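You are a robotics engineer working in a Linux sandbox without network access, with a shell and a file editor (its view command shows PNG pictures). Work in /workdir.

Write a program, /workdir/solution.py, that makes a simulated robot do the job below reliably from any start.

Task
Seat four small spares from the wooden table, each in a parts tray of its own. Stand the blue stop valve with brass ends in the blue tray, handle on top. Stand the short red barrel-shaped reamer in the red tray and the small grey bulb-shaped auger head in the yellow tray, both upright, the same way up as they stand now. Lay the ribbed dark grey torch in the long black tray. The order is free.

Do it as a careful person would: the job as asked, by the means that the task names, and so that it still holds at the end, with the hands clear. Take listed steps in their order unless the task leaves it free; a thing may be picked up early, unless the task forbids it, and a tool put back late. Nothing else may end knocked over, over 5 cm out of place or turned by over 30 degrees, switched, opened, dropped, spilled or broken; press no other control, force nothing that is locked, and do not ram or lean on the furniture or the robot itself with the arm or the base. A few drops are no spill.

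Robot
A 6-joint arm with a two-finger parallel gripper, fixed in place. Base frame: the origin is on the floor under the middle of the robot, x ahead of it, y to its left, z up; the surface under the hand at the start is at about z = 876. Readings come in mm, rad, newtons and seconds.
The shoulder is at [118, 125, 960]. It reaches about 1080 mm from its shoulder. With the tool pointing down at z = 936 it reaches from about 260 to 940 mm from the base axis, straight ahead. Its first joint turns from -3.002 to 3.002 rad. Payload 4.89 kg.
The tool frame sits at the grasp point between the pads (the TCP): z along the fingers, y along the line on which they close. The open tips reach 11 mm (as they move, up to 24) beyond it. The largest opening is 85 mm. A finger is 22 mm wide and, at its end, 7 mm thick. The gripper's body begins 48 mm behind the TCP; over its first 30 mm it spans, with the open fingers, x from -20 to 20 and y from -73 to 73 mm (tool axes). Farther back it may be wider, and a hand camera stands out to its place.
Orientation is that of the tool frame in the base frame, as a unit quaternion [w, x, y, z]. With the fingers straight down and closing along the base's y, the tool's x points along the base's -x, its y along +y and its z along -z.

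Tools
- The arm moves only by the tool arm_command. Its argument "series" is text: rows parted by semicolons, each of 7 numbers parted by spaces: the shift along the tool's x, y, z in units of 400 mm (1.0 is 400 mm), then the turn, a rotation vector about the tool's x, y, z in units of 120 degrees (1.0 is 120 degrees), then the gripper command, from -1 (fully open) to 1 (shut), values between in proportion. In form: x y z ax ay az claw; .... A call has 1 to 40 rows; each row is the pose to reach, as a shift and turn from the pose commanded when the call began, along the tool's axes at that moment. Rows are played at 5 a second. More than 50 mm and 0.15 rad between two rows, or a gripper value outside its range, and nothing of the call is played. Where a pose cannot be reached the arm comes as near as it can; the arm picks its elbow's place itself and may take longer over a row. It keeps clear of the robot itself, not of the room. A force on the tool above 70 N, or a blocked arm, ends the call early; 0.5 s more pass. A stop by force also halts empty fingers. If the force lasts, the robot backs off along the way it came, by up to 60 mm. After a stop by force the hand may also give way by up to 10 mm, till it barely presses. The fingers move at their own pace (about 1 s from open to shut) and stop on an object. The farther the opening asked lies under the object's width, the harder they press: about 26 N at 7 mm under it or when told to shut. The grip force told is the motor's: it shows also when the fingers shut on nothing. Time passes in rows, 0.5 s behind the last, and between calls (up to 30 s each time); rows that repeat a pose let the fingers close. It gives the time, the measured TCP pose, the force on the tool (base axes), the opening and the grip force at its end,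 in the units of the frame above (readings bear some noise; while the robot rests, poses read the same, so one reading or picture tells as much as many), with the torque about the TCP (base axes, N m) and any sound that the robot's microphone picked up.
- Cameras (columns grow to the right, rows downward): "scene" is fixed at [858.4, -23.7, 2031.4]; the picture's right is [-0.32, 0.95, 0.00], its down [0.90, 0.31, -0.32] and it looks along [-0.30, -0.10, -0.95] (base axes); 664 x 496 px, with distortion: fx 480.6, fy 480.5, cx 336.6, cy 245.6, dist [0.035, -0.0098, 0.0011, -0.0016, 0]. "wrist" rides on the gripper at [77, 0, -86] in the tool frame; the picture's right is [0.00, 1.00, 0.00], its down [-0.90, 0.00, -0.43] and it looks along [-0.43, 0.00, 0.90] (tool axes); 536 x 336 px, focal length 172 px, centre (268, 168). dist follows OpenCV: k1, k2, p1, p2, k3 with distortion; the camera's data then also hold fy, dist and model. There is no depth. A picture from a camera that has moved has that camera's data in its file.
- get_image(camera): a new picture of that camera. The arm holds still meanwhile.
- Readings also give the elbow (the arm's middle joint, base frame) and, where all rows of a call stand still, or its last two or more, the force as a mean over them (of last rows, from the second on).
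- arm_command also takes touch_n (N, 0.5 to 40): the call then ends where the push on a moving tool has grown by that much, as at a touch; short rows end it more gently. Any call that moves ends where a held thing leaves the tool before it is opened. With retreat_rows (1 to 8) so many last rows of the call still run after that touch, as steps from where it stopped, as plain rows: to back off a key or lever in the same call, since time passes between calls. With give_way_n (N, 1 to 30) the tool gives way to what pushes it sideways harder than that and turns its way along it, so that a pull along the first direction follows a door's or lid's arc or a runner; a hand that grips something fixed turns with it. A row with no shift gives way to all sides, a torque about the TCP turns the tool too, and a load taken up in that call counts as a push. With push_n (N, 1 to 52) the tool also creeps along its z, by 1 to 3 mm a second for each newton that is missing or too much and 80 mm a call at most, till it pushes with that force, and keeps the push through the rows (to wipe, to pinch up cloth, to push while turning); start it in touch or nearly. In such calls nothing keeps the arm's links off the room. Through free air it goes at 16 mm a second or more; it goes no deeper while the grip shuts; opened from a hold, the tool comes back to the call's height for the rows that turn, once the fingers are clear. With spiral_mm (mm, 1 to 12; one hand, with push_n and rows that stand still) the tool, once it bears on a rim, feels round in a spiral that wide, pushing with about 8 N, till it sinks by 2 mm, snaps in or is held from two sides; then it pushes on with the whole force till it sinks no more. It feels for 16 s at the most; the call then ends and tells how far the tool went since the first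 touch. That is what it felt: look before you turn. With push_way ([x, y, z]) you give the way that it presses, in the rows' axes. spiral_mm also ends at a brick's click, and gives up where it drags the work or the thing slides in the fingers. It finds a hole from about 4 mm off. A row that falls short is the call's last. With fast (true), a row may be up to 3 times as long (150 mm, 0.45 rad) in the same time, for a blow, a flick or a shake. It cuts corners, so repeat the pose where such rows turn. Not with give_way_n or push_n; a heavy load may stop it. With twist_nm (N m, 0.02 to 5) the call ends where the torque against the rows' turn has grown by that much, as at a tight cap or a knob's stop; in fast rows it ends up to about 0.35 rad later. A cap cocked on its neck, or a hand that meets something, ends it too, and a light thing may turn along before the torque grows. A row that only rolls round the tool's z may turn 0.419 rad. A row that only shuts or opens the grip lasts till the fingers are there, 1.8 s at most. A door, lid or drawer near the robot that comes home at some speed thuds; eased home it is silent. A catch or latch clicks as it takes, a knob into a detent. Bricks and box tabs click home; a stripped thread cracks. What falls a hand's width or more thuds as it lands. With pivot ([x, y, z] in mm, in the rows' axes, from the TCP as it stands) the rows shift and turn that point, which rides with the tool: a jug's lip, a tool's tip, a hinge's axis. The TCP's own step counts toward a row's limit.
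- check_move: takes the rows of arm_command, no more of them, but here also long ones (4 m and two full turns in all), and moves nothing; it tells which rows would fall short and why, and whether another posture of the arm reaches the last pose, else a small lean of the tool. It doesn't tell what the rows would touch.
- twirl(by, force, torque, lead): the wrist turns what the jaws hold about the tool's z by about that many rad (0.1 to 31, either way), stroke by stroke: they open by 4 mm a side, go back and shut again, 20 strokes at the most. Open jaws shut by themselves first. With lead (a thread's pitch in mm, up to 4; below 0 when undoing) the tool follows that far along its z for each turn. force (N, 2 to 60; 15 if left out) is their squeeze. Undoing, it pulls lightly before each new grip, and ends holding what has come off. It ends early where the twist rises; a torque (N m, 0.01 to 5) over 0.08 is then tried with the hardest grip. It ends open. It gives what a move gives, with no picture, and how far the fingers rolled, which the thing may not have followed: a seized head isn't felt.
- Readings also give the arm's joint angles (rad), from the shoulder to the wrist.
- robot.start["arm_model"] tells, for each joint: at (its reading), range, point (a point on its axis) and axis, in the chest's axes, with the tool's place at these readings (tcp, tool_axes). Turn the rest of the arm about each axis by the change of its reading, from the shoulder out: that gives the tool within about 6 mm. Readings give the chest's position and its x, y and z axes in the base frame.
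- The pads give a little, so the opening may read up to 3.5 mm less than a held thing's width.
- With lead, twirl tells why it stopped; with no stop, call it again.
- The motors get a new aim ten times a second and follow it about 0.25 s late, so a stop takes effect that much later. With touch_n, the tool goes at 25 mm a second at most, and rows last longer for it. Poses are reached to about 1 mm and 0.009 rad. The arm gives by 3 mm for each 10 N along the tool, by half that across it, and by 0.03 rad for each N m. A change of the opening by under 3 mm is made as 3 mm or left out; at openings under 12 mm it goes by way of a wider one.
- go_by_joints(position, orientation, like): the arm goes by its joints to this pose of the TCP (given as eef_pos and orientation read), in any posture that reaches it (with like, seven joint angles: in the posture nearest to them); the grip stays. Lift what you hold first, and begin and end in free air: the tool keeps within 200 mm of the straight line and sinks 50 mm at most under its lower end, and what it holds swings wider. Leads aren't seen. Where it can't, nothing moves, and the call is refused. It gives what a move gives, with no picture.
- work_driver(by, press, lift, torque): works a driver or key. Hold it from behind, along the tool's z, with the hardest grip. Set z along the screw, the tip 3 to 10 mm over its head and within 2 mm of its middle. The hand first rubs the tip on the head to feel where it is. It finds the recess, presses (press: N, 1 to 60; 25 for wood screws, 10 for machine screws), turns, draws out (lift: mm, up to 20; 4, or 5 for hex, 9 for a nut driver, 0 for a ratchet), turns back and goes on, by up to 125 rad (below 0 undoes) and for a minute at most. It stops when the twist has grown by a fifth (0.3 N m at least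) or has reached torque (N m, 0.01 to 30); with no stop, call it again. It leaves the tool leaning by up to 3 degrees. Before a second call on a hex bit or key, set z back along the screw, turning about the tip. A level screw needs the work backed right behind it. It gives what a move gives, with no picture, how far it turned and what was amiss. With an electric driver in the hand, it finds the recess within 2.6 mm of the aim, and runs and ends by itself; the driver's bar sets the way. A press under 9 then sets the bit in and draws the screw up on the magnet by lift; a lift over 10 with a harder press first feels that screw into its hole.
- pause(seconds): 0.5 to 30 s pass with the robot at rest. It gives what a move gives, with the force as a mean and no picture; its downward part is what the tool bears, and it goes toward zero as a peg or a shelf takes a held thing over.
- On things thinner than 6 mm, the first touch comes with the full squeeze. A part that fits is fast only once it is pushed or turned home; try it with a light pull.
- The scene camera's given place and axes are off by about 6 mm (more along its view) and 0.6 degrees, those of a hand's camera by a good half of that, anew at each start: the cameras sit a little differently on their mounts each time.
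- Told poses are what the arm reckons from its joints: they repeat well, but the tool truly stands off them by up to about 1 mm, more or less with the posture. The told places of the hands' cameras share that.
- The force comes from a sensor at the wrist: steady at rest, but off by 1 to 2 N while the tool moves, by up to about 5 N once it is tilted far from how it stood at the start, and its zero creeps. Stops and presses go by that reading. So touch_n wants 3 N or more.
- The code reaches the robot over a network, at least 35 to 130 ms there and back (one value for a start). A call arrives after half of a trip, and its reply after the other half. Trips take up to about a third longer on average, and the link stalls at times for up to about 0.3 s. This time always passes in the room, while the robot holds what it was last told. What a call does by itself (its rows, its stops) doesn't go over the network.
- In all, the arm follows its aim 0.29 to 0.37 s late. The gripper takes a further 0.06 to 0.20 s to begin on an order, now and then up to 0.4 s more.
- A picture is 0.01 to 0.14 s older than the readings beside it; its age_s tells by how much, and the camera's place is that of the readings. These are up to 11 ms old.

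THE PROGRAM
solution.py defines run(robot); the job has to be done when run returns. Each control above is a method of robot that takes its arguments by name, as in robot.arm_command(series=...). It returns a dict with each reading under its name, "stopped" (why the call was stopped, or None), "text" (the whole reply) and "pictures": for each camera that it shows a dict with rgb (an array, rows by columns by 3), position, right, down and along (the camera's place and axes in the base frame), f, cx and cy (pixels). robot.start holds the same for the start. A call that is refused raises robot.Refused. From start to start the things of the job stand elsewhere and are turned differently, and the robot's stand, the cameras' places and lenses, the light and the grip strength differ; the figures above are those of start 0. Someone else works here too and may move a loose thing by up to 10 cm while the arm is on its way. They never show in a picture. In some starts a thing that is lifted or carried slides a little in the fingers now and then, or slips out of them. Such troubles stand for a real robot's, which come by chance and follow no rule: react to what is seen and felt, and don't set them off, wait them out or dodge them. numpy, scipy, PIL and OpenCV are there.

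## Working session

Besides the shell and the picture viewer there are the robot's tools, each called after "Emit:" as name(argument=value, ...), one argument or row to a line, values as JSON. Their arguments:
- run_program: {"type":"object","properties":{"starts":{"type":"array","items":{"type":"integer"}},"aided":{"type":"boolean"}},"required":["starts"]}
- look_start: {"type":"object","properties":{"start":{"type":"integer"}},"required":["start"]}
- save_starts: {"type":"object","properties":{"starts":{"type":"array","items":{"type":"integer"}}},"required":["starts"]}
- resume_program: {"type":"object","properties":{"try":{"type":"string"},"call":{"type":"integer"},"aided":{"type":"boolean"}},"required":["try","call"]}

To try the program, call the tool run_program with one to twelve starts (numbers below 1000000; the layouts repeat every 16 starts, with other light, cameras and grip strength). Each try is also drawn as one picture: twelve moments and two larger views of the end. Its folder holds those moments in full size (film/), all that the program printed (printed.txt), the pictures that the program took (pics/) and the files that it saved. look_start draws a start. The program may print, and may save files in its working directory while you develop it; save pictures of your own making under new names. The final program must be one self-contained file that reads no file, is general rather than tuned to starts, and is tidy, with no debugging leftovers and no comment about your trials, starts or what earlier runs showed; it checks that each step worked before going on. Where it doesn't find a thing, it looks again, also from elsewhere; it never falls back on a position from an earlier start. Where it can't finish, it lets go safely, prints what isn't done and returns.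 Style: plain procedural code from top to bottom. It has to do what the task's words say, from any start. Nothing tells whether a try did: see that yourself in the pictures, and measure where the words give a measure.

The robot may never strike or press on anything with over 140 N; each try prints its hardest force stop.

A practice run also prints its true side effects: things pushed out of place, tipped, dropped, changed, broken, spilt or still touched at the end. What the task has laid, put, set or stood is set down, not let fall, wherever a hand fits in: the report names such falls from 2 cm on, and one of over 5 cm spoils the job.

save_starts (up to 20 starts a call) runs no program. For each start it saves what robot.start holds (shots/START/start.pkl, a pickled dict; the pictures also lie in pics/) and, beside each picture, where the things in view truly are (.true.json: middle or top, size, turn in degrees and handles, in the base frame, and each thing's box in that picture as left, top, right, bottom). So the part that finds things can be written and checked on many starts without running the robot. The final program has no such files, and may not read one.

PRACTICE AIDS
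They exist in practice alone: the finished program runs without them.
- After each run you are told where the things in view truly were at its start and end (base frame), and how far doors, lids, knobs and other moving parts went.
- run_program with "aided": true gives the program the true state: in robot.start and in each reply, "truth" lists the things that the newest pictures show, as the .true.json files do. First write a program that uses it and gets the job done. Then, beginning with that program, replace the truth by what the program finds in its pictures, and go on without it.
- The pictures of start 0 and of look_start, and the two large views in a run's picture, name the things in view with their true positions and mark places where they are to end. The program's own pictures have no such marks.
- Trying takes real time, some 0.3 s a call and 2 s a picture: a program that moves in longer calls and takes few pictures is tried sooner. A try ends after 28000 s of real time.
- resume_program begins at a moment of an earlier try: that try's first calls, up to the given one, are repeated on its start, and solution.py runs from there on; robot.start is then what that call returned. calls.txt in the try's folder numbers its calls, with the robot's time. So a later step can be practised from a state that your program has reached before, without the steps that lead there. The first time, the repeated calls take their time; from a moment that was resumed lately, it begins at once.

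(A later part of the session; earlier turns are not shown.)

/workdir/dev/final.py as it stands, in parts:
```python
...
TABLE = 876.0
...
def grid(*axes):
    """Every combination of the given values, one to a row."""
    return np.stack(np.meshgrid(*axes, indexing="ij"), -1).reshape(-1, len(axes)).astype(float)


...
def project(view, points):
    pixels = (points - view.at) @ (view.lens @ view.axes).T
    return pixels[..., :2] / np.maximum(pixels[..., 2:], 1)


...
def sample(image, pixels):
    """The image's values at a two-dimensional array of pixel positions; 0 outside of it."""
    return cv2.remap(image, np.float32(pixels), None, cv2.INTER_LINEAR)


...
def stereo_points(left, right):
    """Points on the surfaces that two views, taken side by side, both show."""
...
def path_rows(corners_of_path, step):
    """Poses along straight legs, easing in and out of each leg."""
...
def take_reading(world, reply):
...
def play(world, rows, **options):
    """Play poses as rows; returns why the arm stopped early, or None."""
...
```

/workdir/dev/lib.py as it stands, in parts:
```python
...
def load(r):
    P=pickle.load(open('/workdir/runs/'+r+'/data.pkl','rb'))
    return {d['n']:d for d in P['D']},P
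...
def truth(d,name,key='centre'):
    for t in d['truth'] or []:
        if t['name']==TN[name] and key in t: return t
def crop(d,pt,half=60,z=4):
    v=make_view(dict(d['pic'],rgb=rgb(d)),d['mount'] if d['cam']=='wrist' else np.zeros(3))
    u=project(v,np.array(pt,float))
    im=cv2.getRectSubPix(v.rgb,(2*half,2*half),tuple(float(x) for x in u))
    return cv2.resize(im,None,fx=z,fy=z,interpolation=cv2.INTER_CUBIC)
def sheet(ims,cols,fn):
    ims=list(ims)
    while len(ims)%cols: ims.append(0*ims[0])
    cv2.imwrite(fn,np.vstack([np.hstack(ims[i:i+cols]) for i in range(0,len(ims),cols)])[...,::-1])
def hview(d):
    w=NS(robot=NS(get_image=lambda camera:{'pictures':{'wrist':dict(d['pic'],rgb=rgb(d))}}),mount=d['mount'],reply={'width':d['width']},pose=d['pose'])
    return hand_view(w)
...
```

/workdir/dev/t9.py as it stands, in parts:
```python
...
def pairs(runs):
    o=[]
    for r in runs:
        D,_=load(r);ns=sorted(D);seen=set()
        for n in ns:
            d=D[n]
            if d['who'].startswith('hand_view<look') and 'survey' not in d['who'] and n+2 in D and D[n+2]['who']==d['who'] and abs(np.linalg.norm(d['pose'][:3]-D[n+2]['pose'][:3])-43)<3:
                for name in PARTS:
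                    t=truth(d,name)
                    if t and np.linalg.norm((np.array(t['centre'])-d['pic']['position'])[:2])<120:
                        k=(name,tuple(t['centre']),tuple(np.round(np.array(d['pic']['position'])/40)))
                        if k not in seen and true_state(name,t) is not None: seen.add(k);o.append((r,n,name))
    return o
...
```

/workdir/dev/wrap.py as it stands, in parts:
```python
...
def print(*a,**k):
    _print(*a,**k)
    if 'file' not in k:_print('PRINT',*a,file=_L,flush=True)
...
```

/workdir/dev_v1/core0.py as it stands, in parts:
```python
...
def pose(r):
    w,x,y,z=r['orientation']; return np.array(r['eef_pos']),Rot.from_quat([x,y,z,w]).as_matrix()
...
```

```bash
cd /workdir && grep -v survey runs/011_start1/log.txt | grep -v -e 'refine .* tray' -e update_trays -e 'search \[.* tray' -e 'move<look' -e 'move<travel<look' -e 'set_opening<look' | sed -e 's/hand_view<//; s/close_views<//; s/valve:[^t]*t[0-9]*//; s/reamer:[^t]*t[0-9]*//;s/torch:\[[^t]*t[0-9]*//; s/mean force.*//' | cut -c1-190 | sed -n 11,150p
```

```text
27 IMG wrist look<inspect auger head:[604.0, -14.0, 910.0] y-58 t0
29 IMG wrist look<inspect auger head:[604.0, -14.0, 910.0] y-58 t0
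  > search [auger head s0 0.65 at [603.8 -14.  902. ] yaw 0 err [-0.2  0. ] | auger head s1 0.31 at [585.8  58.5 894.6] yaw 112 err [-18.2  72.5] | auger head s1 0.30 at [582.8  84.7 894.6] 
  > inspect auger head auger head s0 0.65 at [603.8 -14.  902. ] yaw 0 err [-0.2  0. ]
  > grip pose [603.8 -14.  901.9] [138.7   0.    0. ] space 18.0 lift 79 open 59.0 rights True
30 arm move<travel<pick_up<pick_up t70.9 [603.5, -14.0, 980.5] w 59.0 g 0.0 F [0.4, 0.0, 0.1] q 1.82 -2.693 
31 IMG wrist pick_up<pick_up<seat auger head:[604.0, -14.0, 910.0] y-58 t0
  > refine auger head s0 0.62 at [604.3 -14.  902. ] yaw 0 err [0.3 0. ]
32 arm feel_down<pick_up<pick_up<seat t75.2 [603.7, -14.0, 902.0] w 59.0 g 0.0 F [-0.3, 0.1, 0.5] q 1.932 -2.695 
33 arm set_opening<pick_up<pick_up<seat t76.8 [603.7, -14.0, 902.3] w 40.0 g 28.7 F [0.2, -0.1, 0.4] q 1.932 -2.695  
34 arm move<pick_up<pick_up<seat t79.3 [603.3, -13.7, 980.9] w 40.0 g 28.9 F [-0.1, 0.0, -0.5] q 1.822 -2.695 
35 arm move<travel<deliver<seat t81.0 [603.4, -14.0, 1038.8] w 9.7 g 0.9 F [0.2, 0.2, 0.0] q 1.721 -2.695 stopped in row 4: the held thing left the tool; the commande
36 arm set_opening<check_hold<move<travel t82.1 [603.4, -14.0, 1038.8] w 0.0 g 23.2 F [0.3, 0.4, -0.2] q 1.721 -2.695  
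PRINT auger head: it slipped out of the fingers
37 arm back_off<seat t84.4 [603.4, -13.6, 1098.8] w 0.0 g 23.6 F [0.3, -0.2, -0.3] q 1.593 -2.695 
40 IMG wrist look<inspect auger head:[674.0, 7.0, 892.0] y-65 t108
42 IMG wrist look<inspect auger head:[674.0, 7.0, 892.0] y-65 t108
  > search [auger head s1 0.62 at [666.8   5.5 894.6] yaw 16 err [-7.2 -1.5] | auger head s1 0.34 at [664.3   4.5 894.6] yaw 218 err [-9.7 -2.5] | auger head s1 0.31 at [583.8  84.8 894.6] y
  > inspect auger head auger head s1 0.62 at [666.8   5.5 894.6] yaw 16 err [-7.2 -1.5]
44 IMG wrist look<inspect auger head:[674.0, 7.0, 892.0] y-65 t108
46 IMG wrist look<inspect auger head:[674.0, 7.0, 892.0] y-65 t108
  > search [auger head s1 0.63 at [667.1   6.1 894.6] yaw 15 err [-6.9 -0.9] | auger head s0 0.37 at [656.8   3.  902. ] yaw 0 err [-17.2  -4. ] | auger head s1 0.35 at [667.1   7.1 894.6] y
  > inspect auger head auger head s1 0.63 at [667.1   6.1 894.6] yaw 15 err [-6.9 -0.9]
  > grip pose [678.4   9.1 901.7] [ 15. -65.   0.] space 9.0 lift 52 open 59.0 rights True
47 arm move<travel<pick_up<pick_up t105.8 [678.9, 9.4, 954.3] w 58.7 g 0.0 F [0.6, -1.2, 1.3] q 0.4 -0.152 
48 IMG wrist pick_up<pick_up<seat  auger head:[674.0, 7.0, 892.0] y-65 t108
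  > refine auger head s1 0.67 at [664.6   7.1 894.6] yaw 18 err [-9.4  0.1]
49 arm feel_down<pick_up<pick_up<seat t109.0 [678.8, 9.6, 906.3] w 58.7 g 0.1 F [0.6, -1.4, 1.7] q 0.52 -0.15 stopped in row 12: the force on the tool changed by as much 
PRINT auger head: the hand touched something on its way down
50 arm back_off<seat t111.3 [678.9, 9.5, 966.9] w 58.7 g 0.1 F [0.5, -1.2, 1.5] q 0.372 -0.148 
53 IMG wrist look<inspect  auger head:[674.0, 7.0, 892.0] y-65 t108
55 IMG wrist look<inspect  auger head:[674.0, 7.0, 892.0] y-65 t108
  > search [auger head s1 0.62 at [666.3   7.  894.6] yaw 19 err [-7.7 -0. ] | auger head s1 0.41 at [ 790.  -143.5  894.6] yaw 270 err [ 116.  -150.5] | auger head s1 0.39 at [ 794.  -128. 
  > inspect auger head auger head s1 0.62 at [666.3   7.  894.6] yaw 19 err [-7.7 -0. ]
  > grip pose [677.4  10.3 903.6] [ 19. -65.   4.] space 10.6 lift 52 open 59.0 rights True
56 arm move<travel<pick_up<pick_up t124.1 [677.2, 11.4, 955.7] w 58.7 g 0.0 F [0.6, -1.3, 1.4] q 0.435 -0.237 
57 IMG wrist pick_up<pick_up<seat  auger head:[674.0, 7.0, 892.0] y-65 t108
  > refine auger head s1 0.64 at [664.8   8.  894.6] yaw 18 err [-9.2  1. ]
58 arm feel_down<pick_up<pick_up<seat t127.5 [677.2, 10.0, 905.9] w 58.7 g 0.1 F [-0.1, -1.7, 3.6] q 0.543 -0.239 stopped in row 12: the force on the tool changed by as much 
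59 arm set_opening<pick_up<pick_up<seat t129.2 [677.2, 10.0, 906.0] w 39.6 g 28.7 F [0.6, -1.2, 1.6] q 0.541 -0.239  
60 arm move<pick_up<pick_up<seat t131.2 [677.1, 10.1, 956.2] w 39.6 g 29.2 F [0.6, -1.4, 0.3] q 0.438 -0.239 
  > plan_stopover pose [637.8  12.6 909.2] [60. 43. -0.] space 18.0 lift 88
61 arm move<travel<deliver<seat t133.2 [671.8, 11.0, 957.5] w 0.0 g 15.1 F [0.5, -1.0, 1.7] q 0.831 -0.37 stopped in row 5: the held thing left the tool; the commande
62 arm set_opening<check_hold<move<travel t134.3 [671.9, 10.7, 957.7] w 0.0 g 23.0 F [0.4, -1.3, 1.4] q 0.833 -0.372  
PRINT auger head: it slipped out of the fingers
63 arm back_off<seat t136.6 [672.4, 10.8, 1017.5] w 0.0 g 23.3 F [0.0, -1.3, 0.6] q 0.698 -0.372 
66 IMG wrist look<inspect   auger head:[745.0, 66.0, 892.0] y-176 t108
68 IMG wrist look<inspect  auger head:[745.0, 66.0, 892.0] y-176 t108
  > search [auger head s1 0.63 at [745.9  75.3 894.6] yaw 258 err [0.9 9.3] | auger head s1 0.45 at [ 790.6 -144.4  894.6] yaw 269 err [  45.6 -210.4] | auger head s1 0.40 at [ 794.1 -119.9 
  > inspect auger head auger head s1 0.63 at [745.9  75.3 894.6] yaw 258 err [0.9 9.3]
70 IMG wrist look<inspect   auger head:[745.0, 66.0, 892.0] y-176 t108
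72 IMG wrist look<inspect   auger head:[745.0, 66.0, 892.0] y-176 t108
  > search [auger head s1 0.50 at [746.1  75.1 894.6] yaw 256 err [1.1 9.1] | auger head s1 0.40 at [683.7 201.6 894.6] yaw 191 err [-61.3 135.6] | auger head s1 0.36 at [686.1 152.3 894.6] 
  > inspect auger head auger head s1 0.50 at [746.1  75.1 894.6] yaw 256 err [1.1 9.1]
  > grip pose [746.5  77.  904.9] [76.3  0.   0. ] space -1.8 lift 52 open 59.0 rights False
73 arm move<travel<pick_up<pick_up t155.8 [746.5, 76.8, 957.7] w 59.0 g 0.0 F [-0.2, 0.3, 0.5] q 1.396 -1.422 
74 IMG wrist pick_up<pick_up<seat   auger head:[745.0, 66.0, 892.0] y-176 t108
  > refine auger head s1 0.52 at [745.6  74.1 894.6] yaw 256 err [0.6 8.1]
75 arm feel_down<pick_up<pick_up<seat t158.9 [746.9, 76.9, 916.6] w 59.0 g 0.0 F [-0.9, 0.0, 1.7] q 1.456 -1.412 stopped in row 11: the force on the tool changed by as much 
PRINT auger head: the hand touched something on its way down
76 arm back_off<seat t161.2 [746.8, 76.8, 976.1] w 59.0 g 0.0 F [0.1, 0.1, -0.3] q 1.37 -1.412 
79 IMG wrist look<inspect   auger head:[745.0, 66.0, 892.0] y-176 t108
81 IMG wrist look<inspect   auger head:[745.0, 66.0, 892.0] y-176 t108
  > search [auger head s1 0.53 at [746.2  74.1 894.6] yaw 255 err [1.2 8.1] | auger head s1 0.40 at [687.6 152.5 894.6] yaw 196 err [-57.4  86.5] | auger head s1 0.39 at [689.6 158.  894.6] 
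  > inspect auger head auger head s1 0.53 at [746.2  74.1 894.6] yaw 255 err [1.2 8.1]
  > grip pose [746.7  76.  904.9] [75.  0.  0.] space -1.2 lift 52 open 59.0 rights False
82 arm move<travel<pick_up<pick_up t170.4 [746.5, 75.9, 956.6] w 59.0 g 0.0 F [0.0, 0.1, 0.5] q 1.403 -1.391 
83 IMG wrist pick_up<pick_up<seat   auger head:[745.0, 66.0, 892.0] y-176 t108
  > refine auger head s1 0.52 at [746.2  74.1 894.6] yaw 256 err [1.2 8.1]
84 arm feel_down<pick_up<pick_up<seat t173.5 [747.1, 76.1, 916.6] w 59.0 g 0.1 F [-0.6, 0.1, 1.0] q 1.454 -1.391 stopped in row 11: the force on the tool changed by as much 
PRINT auger head: the hand touched something on its way down
85 arm back_off<seat t175.8 [747.4, 76.1, 976.1] w 59.0 g 0.0 F [0.3, 0.6, 0.1] q 1.37 -1.391 
88 IMG wrist look<inspect   auger head:[745.0, 66.0, 892.0] y-176 t108
90 IMG wrist look<inspect   auger head:[745.0, 66.0, 892.0] y-176 t108
  > search [auger head s1 0.50 at [746.2  74.1 894.6] yaw 255 err [1.2 8.1] | auger head s1 0.39 at [683.4 201.  894.6] yaw 192 err [-61.6 135. ] | auger head s1 0.34 at [736.7  65.6 894.6] 
  > inspect auger head auger head s1 0.50 at [746.2  74.1 894.6] yaw 255 err [1.2 8.1]
  > grip pose [746.2  76.1 902.8] [75.  0. -4.] space -1.2 lift 52 open 59.0 rights False
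91 arm move<travel<pick_up<pick_up t185.5 [747.0, 76.0, 954.5] w 59.0 g 0.1 F [-0.3, 0.1, 0.2] q 1.471 -1.395 
92 IMG wrist pick_up<pick_up<seat   auger head:[745.0, 66.0, 892.0] y-176 t108
  > refine auger head s1 0.52 at [746.2  74.1 894.6] yaw 255 err [1.2 8.1]
93 arm feel_down<pick_up<pick_up<seat t188.6 [746.5, 76.8, 913.9] w 59.0 g 0.1 F [-1.1, -0.2, 2.3] q 1.527 -1.382 stopped in row 11: the force on the tool changed by as much 
PRINT auger head: the hand touched something on its way down
94 arm back_off<seat t190.8 [747.1, 76.0, 973.7] w 59.0 g 0.1 F [0.3, 0.0, -0.5] q 1.445 -1.382 
97 IMG wrist look<inspect   auger head:[745.0, 66.0, 892.0] y-176 t108
99 IMG wrist look<inspect   auger head:[745.0, 66.0, 892.0] y-176 t108
  > search [auger head s1 0.52 at [745.7  74.  894.6] yaw 256 err [0.7 8. ] | auger head s1 0.40 at [685.7 152.1 894.6] yaw 198 err [-59.3  86.1] | auger head s1 0.40 at [683.4 201.  894.6] 
  > inspect auger head auger head s1 0.52 at [745.7  74.  894.6] yaw 256 err [0.7 8. ]
  > grip pose [746.2  75.8 904.9] [76.3  0.   0. ] space -1.2 lift 52 open 59.0 rights False
100 arm move<travel<pick_up<pick_up t200.7 [745.9, 75.8, 957.7] w 59.0 g 0.0 F [0.1, 0.0, 0.2] q 1.403 -1.414 
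101 IMG wrist pick_up<pick_up<seat   auger head:[745.0, 66.0, 892.0] y-176 t108
  > refine auger head s1 0.51 at [746.2  74.5 894.6] yaw 256 err [1.2 8.5]
102 arm feel_down<pick_up<pick_up<seat t203.7 [745.9, 75.9, 916.5] w 59.8 g 0.1 F [-0.4, -0.2, 1.5] q 1.461 -1.414 stopped in row 11: the force on the tool changed by as much 
PRINT auger head: the hand touched something on its way down
103 arm back_off<seat t206.0 [746.1, 75.5, 976.1] w 59.0 g 0.0 F [0.0, -0.4, -0.4] q 1.374 -1.414 
106 IMG wrist look<inspect   auger head:[745.0, 66.0, 892.0] y-176 t108
108 IMG wrist look<inspect   auger head:[745.0, 66.0, 892.0] y-176 t108
  > search [auger head s1 0.51 at [746.2  74.  894.6] yaw 255 err [1.2 8. ] | auger head s1 0.40 at [681.9 201.3 894.6] yaw 195 err [-63.1 135.3] | auger head s1 0.35 at [737.2  65.5 894.6] 
  > inspect auger head auger head s1 0.51 at [746.2  74.  894.6] yaw 255 err [1.2 8. ]
  > grip pose [746.7  75.8 904.9] [75.  0.  0.] space -0.9 lift 52 open 59.0 rights False
109 arm move<travel<pick_up<pick_up t215.3 [747.0, 75.3, 957.2] w 59.0 g 0.0 F [0.0, 0.2, 0.6] q 1.398 -1.395 
110 IMG wrist pick_up<pick_up<seat   auger head:[745.0, 66.0, 892.0] y-176 t108
  > refine auger head s1 0.51 at [746.2  74.  894.6] yaw 256 err [1.2 8. ]
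111 arm feel_down<pick_up<pick_up<seat t218.4 [746.7, 76.2, 916.5] w 59.0 g 0.4 F [-0.5, -0.3, 1.4] q 1.461 -1.396 stopped in row 11: the force on the tool changed by as much 
PRINT auger head: the hand touched something on its way down
112 arm back_off<seat t220.7 [747.0, 76.0, 976.1] w 59.0 g 0.1 F [0.1, 0.3, -0.4] q 1.375 -1.398 
115 IMG wrist look<inspect   auger head:[745.0, 66.0, 892.0] y-176 t108
117 IMG wrist look<inspect   auger head:[745.0, 66.0, 892.0] y-176 t108
  > search [auger head s1 0.51 at [745.7  74.  894.6] yaw 255 err [0.7 8. ] | auger head s1 0.39 at [683.9 201.3 894.6] yaw 192 err [-61.1 135.3] | auger head s1 0.38 at [689.7 157.5 894.6] 
  > inspect auger head auger head s1 0.51 at [745.7  74.  894.6] yaw 255 err [0.7 8. ]
  > grip pose [742.6  74.1 911.9] [ 75.  10. -12.] space 1.8 lift 52 open 59.0 rights False
118 arm move<travel<pick_up<pick_up t231.4 [743.5, 74.1, 964.7] w 59.0 g 0.1 F [0.3, 0.3, 0.0] q 1.639 -1.457 
119 IMG wrist pick_up<pick_up<seat   auger head:[745.0, 66.0, 892.0] y-176 t108
  > refine auger head s1 0.57 at [745.7  74.  894.6] yaw 255 err [0.7 8. ]
120 arm feel_down<pick_up<pick_up<seat t234.7 [742.8, 74.3, 911.4] w 59.0 g 0.0 F [-0.3, 0.2, -0.1] q 1.705 -1.449 
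121 arm set_opening<pick_up<pick_up<seat t236.2 [742.7, 74.2, 912.5] w 39.6 g 28.8 F [-0.4, 0.2, 2.4] q 1.705 -1.449  
122 arm move<pick_up<pick_up<seat t238.3 [742.5, 74.3, 963.1] w 39.6 g 28.6 F [0.2, 0.0, -1.6] q 1.644 -1.449 
  > plan_stopover pose [645.  224.5 912.8] [92.2 10.  -0. ] space 24.0 lift 60
123 arm move<travel<deliver<seat t242.8 [644.3, 224.4, 972.1] w 39.6 g 28.8 F [0.8, -0.4, -1.0] q 1.641 -1.529 
  > set pose [645.  224.5 912.8] [92.2 10.  -0. ] space 24.0 lift 60 state 1 False
124 arm feel_down<set_down<set_down<deliver t244.9 [644.7, 224.3, 942.5] w 39.6 g 28.8 F [-0.2, -0.2, -0.4] q 1.681 -1.529 
125 arm feel_down<set_down<set_down<deliver t248.6 [645.5, 224.5, 912.5] w 39.6 g 28.9 F [-0.1, -0.2, 0.3] q 1.712 -1.531 stopped in row 16: the force on the tool changed by as much 
126 arm set_opening<let_go<set_down<set_down t250.1 [645.5, 224.5, 912.5] w 60.1 g 0.0 F [0.2, -0.1, 0.2] q 1.712 -1.531  
127 arm move<set_down<set_down<deliver t252.4 [645.1, 224.3, 972.9] w 60.1 g 0.0 F [0.0, -0.1, -0.2] q 1.634 -1.531 
130 IMG wrist look<inspect auger head:[645.0, 217.0, 892.0] y-154 t107
132 IMG wrist look<inspect auger head:[645.0, 217.0, 892.0] y-154 t107
  > search [auger head s1 0.40 at [644.3 224.7 894.6] yaw 270 err [-0.7  7.7] | auger head s1 0.33 at [639.8 224.2 894.6] yaw 78 err [-5.2  7.2] | auger head s0 0.27 at [638.  229.5 902. ] y
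  > inspect auger head auger head s1 0.40 at [644.3 224.7 894.6] yaw 270 err [-0.7  7.7]
133 IMG scene scene_view<places_to_try<locate<seat   auger head:[645.0, 217.0, 892.0] y-154 t107 
  > leads auger head [auger head s0 0.26 at [702.8 189.9 902. ] yaw 0 err [ 57.8 -27.1]]
135 IMG wrist look<inspect auger head:[645.0, 217.0, 892.0] y-154 t107
137 IMG wrist look<inspect auger head:[645.0, 217.0, 892.0] y-154 t107
  > search [auger head s1 0.36 at [684.4 165.2 894.6] yaw 323 err [ 39.4 -51.8] | auger head s1 0.35 at [643.4 225.1 894.6] yaw 271 err [-1.6  8.1] | auger head s1 0.31 at [434.2 303.9 894.6
  > inspect auger head auger head s1 0.36 at [684.4 165.2 894.6] yaw 323 err [ 39.4 -51.8]
139 IMG wrist look<inspect auger head:[645.0, 217.0, 892.0] y-154 t107
141 IMG wrist look<inspect auger head:[645.0, 217.0, 892.0] y-154 t107
  > search [auger head s1 0.46 at [644.4 226.2 894.6] yaw 271 err [-0.6  9.2] | auger head s1 0.38 at [643.4 244.2 894.6] yaw 84 err [-1.6 27.2] | auger head s1 0.34 at [687.5 165.2 894.6] y
  > inspect auger head auger head s1 0.46 at [644.4 226.2 894.6] yaw 271 err [-0.6  9.2]
143 IMG wrist look<inspect auger head:[645.0, 217.0, 892.0] y-154 t107
145 IMG wrist look<inspect auger head:[645.0, 217.0, 892.0] y-154 t107
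  > search [auger head s1 0.38 at [642.4 220.2 894.6] yaw 274 err [-2.6  3.2] | auger head s1 0.29 at [642.9 231.7 894.6] yaw 105 err [-2.1 14.7] | auger head s0 0.29 at [638.9 228.7 902. ] 
```

```bash
cd /workdir && cat > dev/lg.sh <<'E'
#!/bin/bash
grep -v survey runs/$1/log.txt | grep -v -e 'refine .* tray' -e update_trays -e 'search \[[a-z]* tray' -e 'move<look' -e 'move<travel<look' -e 'set_opening<look' -e 'IMG wrist hand_view<look' -e 'leads .* tray' -e '> search' -e back_off| sed -e 's/hand_view<//; s/close_views<//; s/mean force.*//; s/ q [-0-9. ]*/ /; s/<pick_up<seat//; s/<set_down<deliver//; s/the force on the tool changed.*/touch/; s/inspect auger head auger/inspect auger/' | cut -c1-${2:-170}
E
chmod +x dev/lg.sh; dev/lg.sh 011_start4 | sed -n 6,60p; cat dev/lib.py
```

```text
  > leads torch [torch s0 0.76 at [ 712.9 -588.2  895.5] yaw 232 err [-0.1 -0.2] | torch s0 0.52 at [ 792.7 -152.8  895.5] yaw 85 err [ 79.7 435.2] | torch s0 0.35 at [ 4
  > inspect auger head s0 0.61 at [580.5 -41.1 902. ] yaw 0 err [ 0.5 -0.1]
  > grip pose [581.  -41.4 903.5] [146.  10.   0.] space 18.0 lift 79 open 59.0 rights True
30 arm move<travel<pick_up<pick_up t79.3 [549.4, -36.5, 1040.3] w 59.3 g 0.1 F [-0.2, 0.4, -0.1] 
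31 arm move<travel<pick_up<pick_up t86.1 [580.7, -41.6, 983.0] w 59.3 g 0.0 F [-0.9, 0.1, 0.0] 
32 IMG wrist pick_up auger head:[580.0, -41.0, 910.0] y62 t0
  > refine auger head s0 0.58 at [580.5 -41.6 902. ] yaw 0 err [ 0.5 -0.6]
33 arm feel_down<pick_up t90.3 [581.3, -42.0, 903.5] w 59.3 g 0.1 F [-1.1, 0.9, 0.0] 
34 arm set_opening<pick_up t92.0 [581.6, -42.1, 904.0] w 39.5 g 42.6 F [-0.7, 0.7, 0.3] 
35 arm move<pick_up t94.5 [580.8, -41.3, 982.3] w 39.5 g 42.5 F [-1.7, 0.3, -1.2] 
36 arm move<travel<deliver<seat t97.2 [604.6, -135.5, 1039.6] w 0.0 g 30.9 F [-1.3, 0.7, -0.8] stopped in row 9: the held thing left the tool; the commande heard: thud
37 arm set_opening<check_hold<move<travel t98.3 [604.6, -135.4, 1039.7] w 0.0 g 32.9 F [-1.2, 1.3, -0.9] 
PRINT auger head: it slipped out of the fingers
  > inspect auger head s0 0.58 at [568.8 -70.2 902. ] yaw 0 err [ 0.8 -1.2]
  > grip pose [570.2 -69.6 904.3] [ 23. -20.   0.] space 17.6 lift 79 open 59.0 rights True
44 arm move<travel<pick_up<pick_up t116.1 [569.8, -69.2, 983.5] w 58.8 g 0.2 F [-1.8, 0.2, 0.5] 
45 IMG wrist pick_up auger head:[568.0, -69.0, 910.0] y19 t0
  > refine auger head s0 0.62 at [567.3 -71.2 902. ] yaw 0 err [-0.7 -2.2]
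46 arm feel_down<pick_up t120.3 [570.2, -70.0, 904.0] w 58.8 g 0.0 F [-1.2, -0.4, 1.1] 
47 arm set_opening<pick_up t122.0 [570.2, -70.0, 904.2] w 39.3 g 42.4 F [-1.3, -0.4, 1.2] 
48 arm move<pick_up t124.5 [570.6, -69.4, 983.3] w 39.3 g 42.1 F [-1.0, -0.3, -0.8] 
49 arm move<travel<deliver<seat t126.5 [575.9, -92.4, 1040.5] w 0.0 g 20.1 F [-0.5, -0.2, 0.1] stopped in row 6: the held thing left the tool; the commande
50 arm set_opening<check_hold<move<travel t127.6 [575.9, -92.5, 1040.3] w 0.0 g 34.0 F [-0.4, -0.2, 0.9] 
PRINT auger head: it slipped out of the fingers
  > inspect auger head s1 0.40 at [683.6  43.9 894.6] yaw 191 err [57.6 48.9]
57 IMG scene scene_view<places_to_try<locate<seat valve:[892.0, 65.0, 908.0] y-155 t0 reamer:[879.0, 176.0, 901.0] y-151 t0 auger head:[626.0, -5.0, 892.0] y-78 t108 torc
  > leads auger head []
  > inspect auger head s1 0.27 at [586.3  54.8 894.6] yaw 87 err [-39.7  59.8]
  > inspect auger head None
  > inspect auger head None
  > inspect auger head s1 0.32 at [606.7 104.7 894.6] yaw 7 err [-19.3 109.7]
  > inspect auger head None
  > inspect auger head None
  > inspect auger head s0 0.31 at [711.5 101.9 902. ] yaw 0 err [ 85.5 106.9]
  > inspect auger head None
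  > inspect auger head s1 0.32 at [435.5 302.2 894.6] yaw -5 err [-190.5  307.2]
  > inspect auger head None
  > inspect auger head None
  > inspect auger head None
  > inspect auger head None
  > inspect auger head None
  > inspect auger head None
  > inspect auger head None
  > inspect auger head None
PRINT auger head: it or its tray was not found
  > inspect valve valve s0 0.69 at [892.8  62.5 898. ] yaw 25 err [ 0.8 -2.5]
  > grip pose [892.8  62.5 939. ] [24.7  0.   0. ] space 24.0 lift 67 open 48.0 rights True
131 arm move<travel<pick_up<pick_up t308.3 [893.1, 62.5, 1005.9] w 48.4 g 0.0 F [-0.3, 0.5, -0.1] 
132 IMG wrist pick_up valve:[892.0, 65.0, 908.0] y-155 t0 reamer:[879.0, 176.0, 901.0] y-151 t0
  > refine valve s0 0.59 at [890.8  63.5 898. ] yaw 26 err [-1.2 -1.5]
133 arm feel_down<pick_up t312.2 [893.1, 62.4, 939.1] w 48.1 g 0.0 F [-0.3, 1.0, -0.1] 
134 arm set_opening<pick_up t314.1 [893.0, 62.4, 938.9] w 29.1 g 44.1 F [-0.7, 0.7, -0.7] 
135 arm move<pick_up t316.3 [892.3, 62.9, 1005.8] w 29.1 g 43.5 F [0.3, 0.5, -2.5] 
136 arm move<travel<deliver<seat t322.6 [416.2, -132.6, 1060.8] w 28.9 g 43.6 F [0.3, 0.5, -0.8] 
137 IMG wrist deliver<seat valve:[417.0, -132.0, 1030.0] y-156 t1
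import sys,pickle,numpy as np,cv2
from types import SimpleNamespace as NS
np.set_printoptions(precision=1,suppress=True,linewidth=200)
G={}
exec(compile(open('/workdir/dev/final.py').read(),'final','exec'),G)
globals().update({k:v for k,v in G.items() if not k.startswith('__')})
TN={'torch':'inspection torch','valve':'blue stop valve','reamer':'hand reamer','auger head':'auger head','blue tray':'25 mm weld cap bin','red tray':'25 mm weld bend bin','yellow tray':'15 mm brass cap bin','black tray':'black accessory tray'}
def load(r):
    P=pickle.load(open('/workdir/runs/'+r+'/data.pkl','rb'))
    return {d['n']:d for d in P['D']},P
def rgb(d): return cv2.imdecode(d['pic']['rgb'],1)
def truth(d,name,key='centre'):
    for t in d['truth'] or []:
        if t['name']==TN[name] and key in t: return t
def crop(d,pt,half=60,z=4):
    v=make_view(dict(d['pic'],rgb=rgb(d)),d['mount'] if d['cam']=='wrist' else np.zeros(3))
    u=project(v,np.array(pt,float))
    im=cv2.getRectSubPix(v.rgb,(2*half,2*half),tuple(float(x) for x in u))
    return cv2.resize(im,None,fx=z,fy=z,interpolation=cv2.INTER_CUBIC)
def sheet(ims,cols,fn):
    ims=list(ims)
    while len(ims)%cols: ims.append(0*ims[0])
    cv2.imwrite(fn,np.vstack([np.hstack(ims[i:i+cols]) for i in range(0,len(ims),cols)])[...,::-1])
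def hview(d):
    w=NS(robot=NS(get_image=lambda camera:{'pictures':{'wrist':dict(d['pic'],rgb=rgb(d))}}),mount=d['mount'],reply={'width':d['width']},pose=d['pose'])
    return hand_view(w)
TR={'blue tray':(420,-130),'red tray':(420,110),'yellow tray':(670,-370),'black tray':(430,-450)}
def true_trays(r,d):
    s=int(r.split('start')[1])%16;o={}
    for k,c in TR.items():
        t=truth(d,k,'top')
        o[k]=placed(k,0,*t['top'][:2],np.radians(t['yaw']+90),TABLE) if t else placed(k,0,c[0],c[1]+50*(s in(2,5,7,15)),0,TABLE)
    return o
def true_state(name,t):
    x=t['tilt'];z=t['centre'][2]
    if name=='torch': return 0 if z<935 else None
    if z>930: return None
    if x<5: return 0
    if name=='valve': return {45:1,97:2,111:3,90:4}.get(x)
    return 2 if x>170 else 1
```

```bash
cd /workdir && grep -h -B2 "left the tool" runs/011_*/log.txt | cut -c1-175; cat dev/t9.py
```

```text
94 arm feel_down<pick_up<pick_up<seat t229.9 [709.1, -589.6, 901.1] w 52.6 g 0.0 F [-0.2, -0.7, -0.2] q 0.55 -1.772 
95 arm set_opening<pick_up<pick_up<seat t231.6 [709.0, -590.0, 901.7] w 31.3 g 25.3 F [-0.5, 0.2, 0.0] q 0.545 -1.772  mean force: [-0.54, -0.21, 0.21]
96 arm move<pick_up<pick_up<seat t233.5 [709.2, -590.5, 956.6] w 0.0 g 6.6 F [-0.3, -0.7, -0.6] q 0.349 -1.77 stopped in row 7: the held thing left the tool; the commande
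--
33 arm set_opening<pick_up<pick_up<seat t76.8 [603.7, -14.0, 902.3] w 40.0 g 28.7 F [0.2, -0.1, 0.4] q 1.932 -2.695  mean force: [0.05, -0.11, 0.56]
34 arm move<pick_up<pick_up<seat t79.3 [603.3, -13.7, 980.9] w 40.0 g 28.9 F [-0.1, 0.0, -0.5] q 1.822 -2.695 
35 arm move<travel<deliver<seat t81.0 [603.4, -14.0, 1038.8] w 9.7 g 0.9 F [0.2, 0.2, 0.0] q 1.721 -2.695 stopped in row 4: the held thing left the tool; the commande
--
60 arm move<pick_up<pick_up<seat t131.2 [677.1, 10.1, 956.2] w 39.6 g 29.2 F [0.6, -1.4, 0.3] q 0.438 -0.239 
  > plan_stopover pose [637.8  12.6 909.2] [60. 43. -0.] space 18.0 lift 88
61 arm move<travel<deliver<seat t133.2 [671.8, 11.0, 957.5] w 0.0 g 15.1 F [0.5, -1.0, 1.7] q 0.831 -0.37 stopped in row 5: the held thing left the tool; the commande
--
268 arm feel_down<pick_up<pick_up<seat t558.5 [709.4, -590.2, 901.9] w 52.6 g 0.1 F [-0.2, 0.3, 0.4] q 0.534 -1.766 
269 arm set_opening<pick_up<pick_up<seat t560.2 [709.4, -590.2, 902.0] w 31.3 g 28.3 F [-0.4, 0.3, 0.6] q 0.534 -1.766  mean force: [-0.37, 0.34, 0.64]
270 arm move<pick_up<pick_up<seat t562.0 [709.1, -590.8, 956.8] w 0.0 g 18.6 F [-0.3, 0.1, 0.6] q 0.344 -1.777 stopped in row 7: the held thing left the tool; the commande
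--
  > update_trays [black tray]
  > set pose [ 425.9 -452.1  939.8] [53.5  0.   0. ] space 24.0 lift 63 state 0 True
284 arm move<set_down<set_down<deliver t591.1 [426.3, -452.0, 972.1] w 0.0 g 22.2 F [0.2, 0.0, 1.2] q 1.728 -2.059 stopped in row 6: the held thing left the tool; the commande
--
34 arm set_opening<pick_up<pick_up<seat t92.0 [581.6, -42.1, 904.0] w 39.5 g 42.6 F [-0.7, 0.7, 0.3] q 1.862 -2.909  mean force: [-0.75, 0.58, 0.22]
35 arm move<pick_up<pick_up<seat t94.5 [580.8, -41.3, 982.3] w 39.5 g 42.5 F [-1.7, 0.3, -1.2] q 1.751 -2.909 
36 arm move<travel<deliver<seat t97.2 [604.6, -135.5, 1039.6] w 0.0 g 30.9 F [-1.3, 0.7, -0.8] q 1.532 -2.896 stopped in row 9: the held thing left the tool; the commande hear
--
47 arm set_opening<pick_up<pick_up<seat t122.0 [570.2, -70.0, 904.2] w 39.3 g 42.4 F [-1.3, -0.4, 1.2] q 1.777 -0.668  mean force: [-0.99, -0.4, 1.21]
48 arm move<pick_up<pick_up<seat t124.5 [570.6, -69.4, 983.3] w 39.3 g 42.1 F [-1.0, -0.3, -0.8] q 1.663 -0.661 
49 arm move<travel<deliver<seat t126.5 [575.9, -92.4, 1040.5] w 0.0 g 20.1 F [-0.5, -0.2, 0.1] q 1.538 -0.681 stopped in row 6: the held thing left the tool; the commande
--
173 arm feel_down<pick_up<pick_up<seat t419.7 [708.9, -588.0, 911.5] w 52.5 g 0.1 F [0.5, -1.5, 0.6] q 0.894 -1.705 
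174 arm set_opening<pick_up<pick_up<seat t421.4 [708.9, -588.0, 911.7] w 33.3 g 43.7 F [1.0, -1.5, 0.4] q 0.894 -1.705  mean force: [0.31, -1.44, 0.55]
175 arm move<pick_up<pick_up<seat t422.8 [709.1, -588.1, 957.8] w 0.0 g 21.9 F [-0.4, -1.0, 0.2] q 0.826 -1.705 stopped in row 5: the held thing left the tool; the commande
from lib import *
import glob,time,os
from multiprocessing import Pool
cv2.setNumThreads(1)
def pairs(runs):
    o=[]
    for r in runs:
        D,_=load(r);ns=sorted(D);seen=set()
        for n in ns:
            d=D[n]
            if d['who'].startswith('hand_view<look') and 'survey' not in d['who'] and n+2 in D and D[n+2]['who']==d['who'] and abs(np.linalg.norm(d['pose'][:3]-D[n+2]['pose'][:3])-43)<3:
                for name in PARTS:
                    t=truth(d,name)
                    if t and np.linalg.norm((np.array(t['centre'])-d['pic']['position'])[:2])<120:
                        k=(name,tuple(t['centre']),tuple(np.round(np.array(d['pic']['position'])/40)))
                        if k not in seen and true_state(name,t) is not None: seen.add(k);o.append((r,n,name))
    return o
def one(c):
    r,n,name=c;D,_=load(r);d=D[n];t=truth(d,name);vs=[hview(d),hview(D[n+2])];T=true_trays(r,d);st=true_state(name,t)
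    t0=time.time();vs=[without_rims(v,T) for v in vs];mid=np.r_[(vs[0].at+vs[1].at)[:2]/2,896]
    f=search(name,vs,T,mid,190,5,range(len(PARTS[name].rests)))
    e=lambda p:np.linalg.norm((p.at-t['centre'])[:2])
    good=[p for p in f if p.state==st and e(p)<14];wrong=[p for p in f if p.state!=st and e(p)<40];false=[p for p in f if e(p)>=40]
    g=lambda l:l[0].score if l else 0
    return (name,st,holder(T,np.array(t['centre'])) or 'table',r[4:],n,g(good),g(wrong),g(false),e(good[0]) if good else -1,time.time()-t0,false[0] if false else None)
if __name__=='__main__':
    runs=sorted(os.path.basename(x) for p in sys.argv[2:] for x in glob.glob('/workdir/runs/'+p))
    C=[c for c in pairs(runs) if sys.argv[1]=='all' or c[2][:5] in sys.argv[1]]
    R=Pool(2).map(one,C,1);K={}
    for x in R:K.setdefault(x[:3],[]).append(x)
    for k,v in sorted(K.items()):
        a=np.array([x[5:10] for x in v]);print(*k,len(v),'true %.2f-%.2f-%.2f'%(a[:,0].min(),np.median(a[:,0]),a[:,0].max()),'other %.2f false %.2f'%(a[:,1].max(),a[:,2].max()),'margin %.2f'%(a[:,0]-a[:,1:3].max(1)).min(),'err %.1f t %.1f'%(a[:,3].max(),a[:,4].mean()))
        for x in v:
            if x[5]<max(x[6:8])+0.03:print('     ',x[3],x[4],np.round(x[5:8],2).tolist(),x[10] and (x[10].state,x[10].at))
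```

```bash
cd /workdir && cat > dev/v2.py <<'E'
from lib import *
ims=[]
for r,ns in (('011_start1',(44,70,130,141)),('011_start4',(54,56,59,61))):
    D,_=load(r)
    for n in ns:
        n=min(D,key=lambda k:abs(k-n)+1000*(D[k]['cam']!='wrist'));d=D[n];t=truth(d,'auger head');print(r,n,t and t['centre'])
        ims.append(crop(d,t['centre'] if t else (626,-5,892),40,4))
sheet(ims,4,'dev/o.png')
E
python3 dev/v2.py
```

```text
011_start1 44 [674.0, 7.0, 892.0]
011_start1 70 [745.0, 66.0, 892.0]
011_start1 130 [645.0, 217.0, 892.0]
011_start1 141 [645.0, 217.0, 892.0]
011_start4 54 [626.0, -5.0, 892.0]
011_start4 56 [626.0, -5.0, 892.0]
011_start4 59 [626.0, -5.0, 892.0]
011_start4 61 [626.0, -5.0, 892.0]
```

View /workdir/dev/o.png

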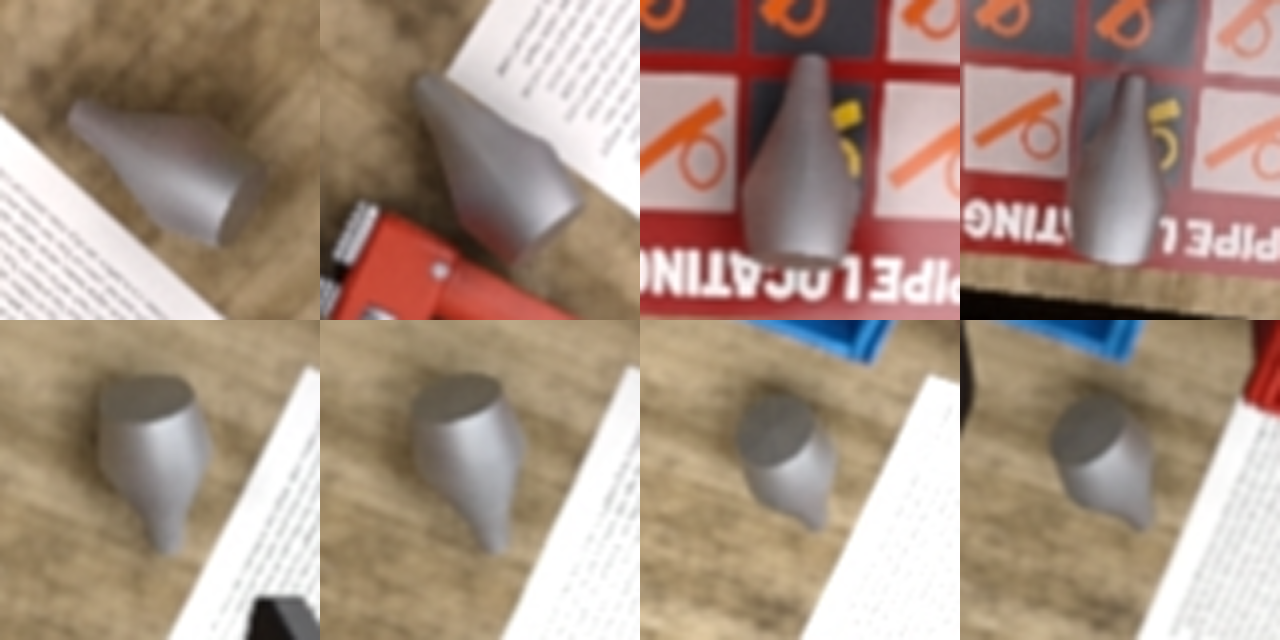

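```bash
cd /workdir && sed -i "s/pose=d\['pose'\])/pose=d['pose'],held=None)/" dev/lib.py && cat > dev/v3.py <<'E'
from lib import *
rows=[]
def hm(P,c,R=150):
    im=np.full((2*R//3,2*R//3),-50,np.float32);ij=((P[:,:2]-c[:2]+R)/3).astype(int);ok=((ij>=0)&(ij<2*R//3)).all(1)
    np.maximum.at(im,(ij[ok,0],ij[ok,1]),np.float32(P[ok,2]-TABLE))
    col=cv2.applyColorMap(np.uint8(np.clip((im+10)*4,0,255)),cv2.COLORMAP_JET)[...,::-1]*(im>-49)[...,None]
    return cv2.resize(np.uint8(col),(300,300),interpolation=cv2.INTER_NEAREST)
def ortho(v,img,c,z,R=150):
    o=np.arange(-R,R,1.);p=(grid(o,o,[0])+[c[0],c[1],z]).reshape(len(o),len(o),3);r=sample(img,project(v,p))
    return r if r.ndim==3 else np.uint8(np.repeat(r[...,None],3,2)*255)
for r,ns in (('011_start1',(70,130)),('011_start4',(54,59))):
    D,P=load(r)
    for n in ns:
        d=D[n];c=np.array(truth(d,'auger head')['centre']);a,b=hview(d),hview(D[n+2])
        S=[k for k in sorted(D) if 'survey' in D[k]['who']];last=D[n]['mount']
        for k in S:D[k]['mount']=last
        Q=np.vstack([stereo_points(hview(D[i]),hview(D[j])) for i,j in zip(S[::2],S[1::2])])
        rows+=[ortho(a,a.rgb,c,896),ortho(a,a.maps['pale'],c,896),hm(stereo_points(a,b),c),hm(Q,c)]
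sheet(rows,4,'dev/o.png')
E
python3 dev/v3.py
```

```text
(no output)
```

View /workdir/dev/o.png

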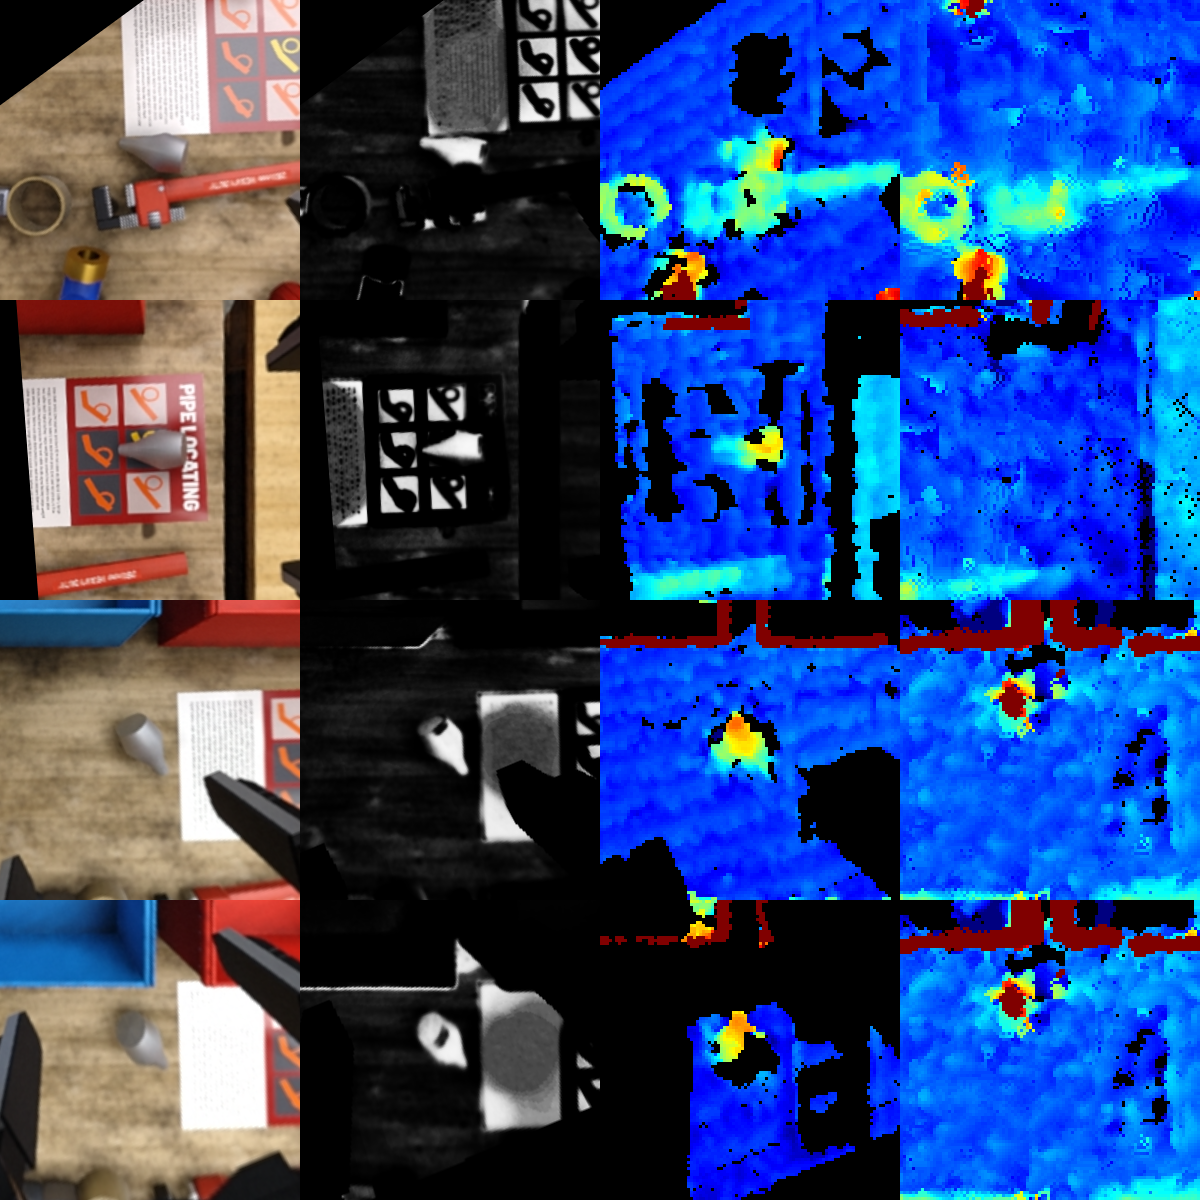

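```bash
cd /workdir && grep -A3 "^56 IMG" runs/011_start4/log.txt | cut -c1-260; grep "> search \[auger" runs/011_start4/log.txt | sed -n 3,5p | cut -c1-260; grep finger_off runs/011_*/log.txt; cat > dev/t11.py <<'E'
from lib import *
import glob,os
for r in sorted(os.path.basename(x) for p in sys.argv[1:] for x in glob.glob('/workdir/runs/'+p)):
    D,P=load(r);S=[k for k in sorted(D) if 'survey' in D[k]['who']];o=[]
    for i,j in zip(S[::2],S[1::2]):
        Q=stereo_points(hview(D[i]),hview(D[j]));z=Q[:,2]-TABLE;z=z[abs(z)<25]
        h,e=np.histogram(z,50,(-25,25));o.append(e[np.convolve(h,np.ones(5),'same').argmax()]+.5)
    C=[k for k in sorted(D) if D[k]['who'].startswith('hand_view<look<close')];c=[]
    for i,j in list(zip(C[::2],C[1::2]))[:8]:
        Q=stereo_points(hview(D[i]),hview(D[j]));z=Q[:,2]-TABLE;z=z[abs(z)<25]
        h,e=np.histogram(z,50,(-25,25));c.append(e[np.convolve(h,np.ones(5),'same').argmax()]+.5)
    print(r,D[max(D)]['mount'],np.array(o),np.array(c))
E
python3 dev/t11.py '011*' '010*' '008*'
```

```text
56 IMG wrist hand_view<look<close_views<inspect auger head:[626.0, -5.0, 892.0] y-78 t108
  > refine blue tray s0 0.52 at [ 417.5 -127.1  876. ] yaw 90 err [-2.5  2.9]
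  > update_trays [blue tray]
  > search [auger head s1 0.65 at [618.1 -10.6 894.6] yaw 37 err [-7.9 -5.6] | auger head s1 0.46 at [696.6  55.9 894.6] yaw 57 err [70.6 60.9] | auger head s0 0.40 at [675.6  74.6 902. ] yaw 0 err [49.6 79.6] | auger head s1 0.40 at [683.6  43.9 894.6] yaw 19
  > search [auger head s1 0.65 at [618.1 -10.6 894.6] yaw 37 err [-7.9 -5.6] | auger head s1 0.46 at [696.6  55.9 894.6] yaw 57 err [70.6 60.9] | auger head s0 0.40 at [675.6  74.6 902. ] yaw 0 err [49.6 79.6] | auger head s1 0.40 at [683.6  43.9 894.6] yaw 19
  > search [auger head s1 0.28 at [591.3  42.3 894.6] yaw 352 err [-34.7  47.3] | auger head s1 0.27 at [586.3  54.8 894.6] yaw 87 err [-39.7  59.8] | auger head s0 0.25 at [306.3  -2.3 902. ] yaw 0 err [-319.7    2.7]]
  > search [auger head s1 0.67 at [618.2 -11.  894.6] yaw 38 err [-7.8 -6. ] | auger head s1 0.45 at [613.2 -17.  894.6] yaw 236 err [-12.8 -12. ] | auger head s1 0.33 at [598.  170.5 894.6] yaw 71 err [-28.  175.5] | auger head s0 0.31 at [607.4  -5.3 902. ] 
runs/011_start0/log.txt:  > finger_offset [ 2.7 -3.2  0.6]
runs/011_start1/log.txt:  > finger_offset [ 5.2 -0.4 -0.1]
runs/011_start13/log.txt:  > finger_offset [-0.1 -0.2  0.6]
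runs/011_start4/log.txt:  > finger_offset [ 0.7 -5.5  4.8]
008_start10 [ 0.9  1.5 -0.6] [ 4.5  2.5  0.5 -1.5  0.5 -2.5] []
008_start11 [ 1.7 -0.2 -2.5] [-6.5 -4.5 -6.5 -3.5 -8.5 -7.5] []
008_start6 [ 3.4 -0.4 -3.4] [-12.5  -9.5 -15.5  -8.5 -13.5  -1.5] []
008_start7 [ 0.3  1.5 -5.7] [-3.5 -3.5 -8.5 -4.5 -6.5 -6.5] []
008_start8 [ 2.1 -0.8  1.1] [1.5 1.5 3.5 2.5 3.5 2.5] []
008_start9 [ 1.6  4.8 -4.1] [-5.5 -1.5 -2.5  0.5 -3.5 -0.5] []
010_start2 [-1.4 -1.4  3.2] [3.5 6.5 5.5 5.5 3.5 6.5] [ 2.5  3.5  1.5 -0.5  2.5 -0.5  2.5 -1.5]
011_start0 [ 2.7 -3.2  0.6] [ 3.5  4.5  0.5 -0.5 -1.5  2.5] [ 0.5 -0.5  2.5 -2.5  0.5  1.5 -0.5 -0.5]
011_start1 [ 5.2 -0.4 -0.1] [ 0.5  1.5  2.5  1.5  2.5 -0.5] [ 2.5 -0.5  1.5  0.5  1.5  1.5  0.5  0.5]
011_start13 [-0.1 -0.2  0.6] [ 3.5  0.5  4.5  3.5 -0.5 -2.5] [-0.5  2.5  1.5 -3.5 -0.5  1.5  1.5  1.5]
011_start4 [ 0.7 -5.5  4.8] [6.5 7.5 5.5 8.5 9.5 5.5] [ 0.5  1.5  1.5 -1.5 -1.5  2.5 -3.5  4.5]
```

```bash
cd /workdir && sed -n 45,51p runs/011_start1/calls.txt | cut -c1-100; cp solution.py /tmp/sol_dev.py; cat dev/final.py > solution.py; cat >> solution.py <<'E'

def run(robot):
    w=SimpleNamespace(robot=robot,opening=59.0,held=None)
    take_reading(w,robot.start);np.set_printoptions(precision=2,suppress=True)
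    print(w.pose[:3],np.degrees(w.pose[3:]))
    p=w.pose.copy()
    for z in (930,915,910,907,904,901,898):
        g=p.copy();g[2]=z
        s=play(w,path_rows([w.pose,g],5));r=robot.pause(seconds=0.5)
        print(r['eef_pos'],r['ft_force'],r['torque'],s)
    robot.get_image(camera='scene')
E
```

```text
45 95.9 s arm_command
46 96.0 s get_image
47 105.8 s arm_command
48 105.9 s get_image
49 109.0 s arm_command
50 111.3 s arm_command
51 114.5 s arm_command
```

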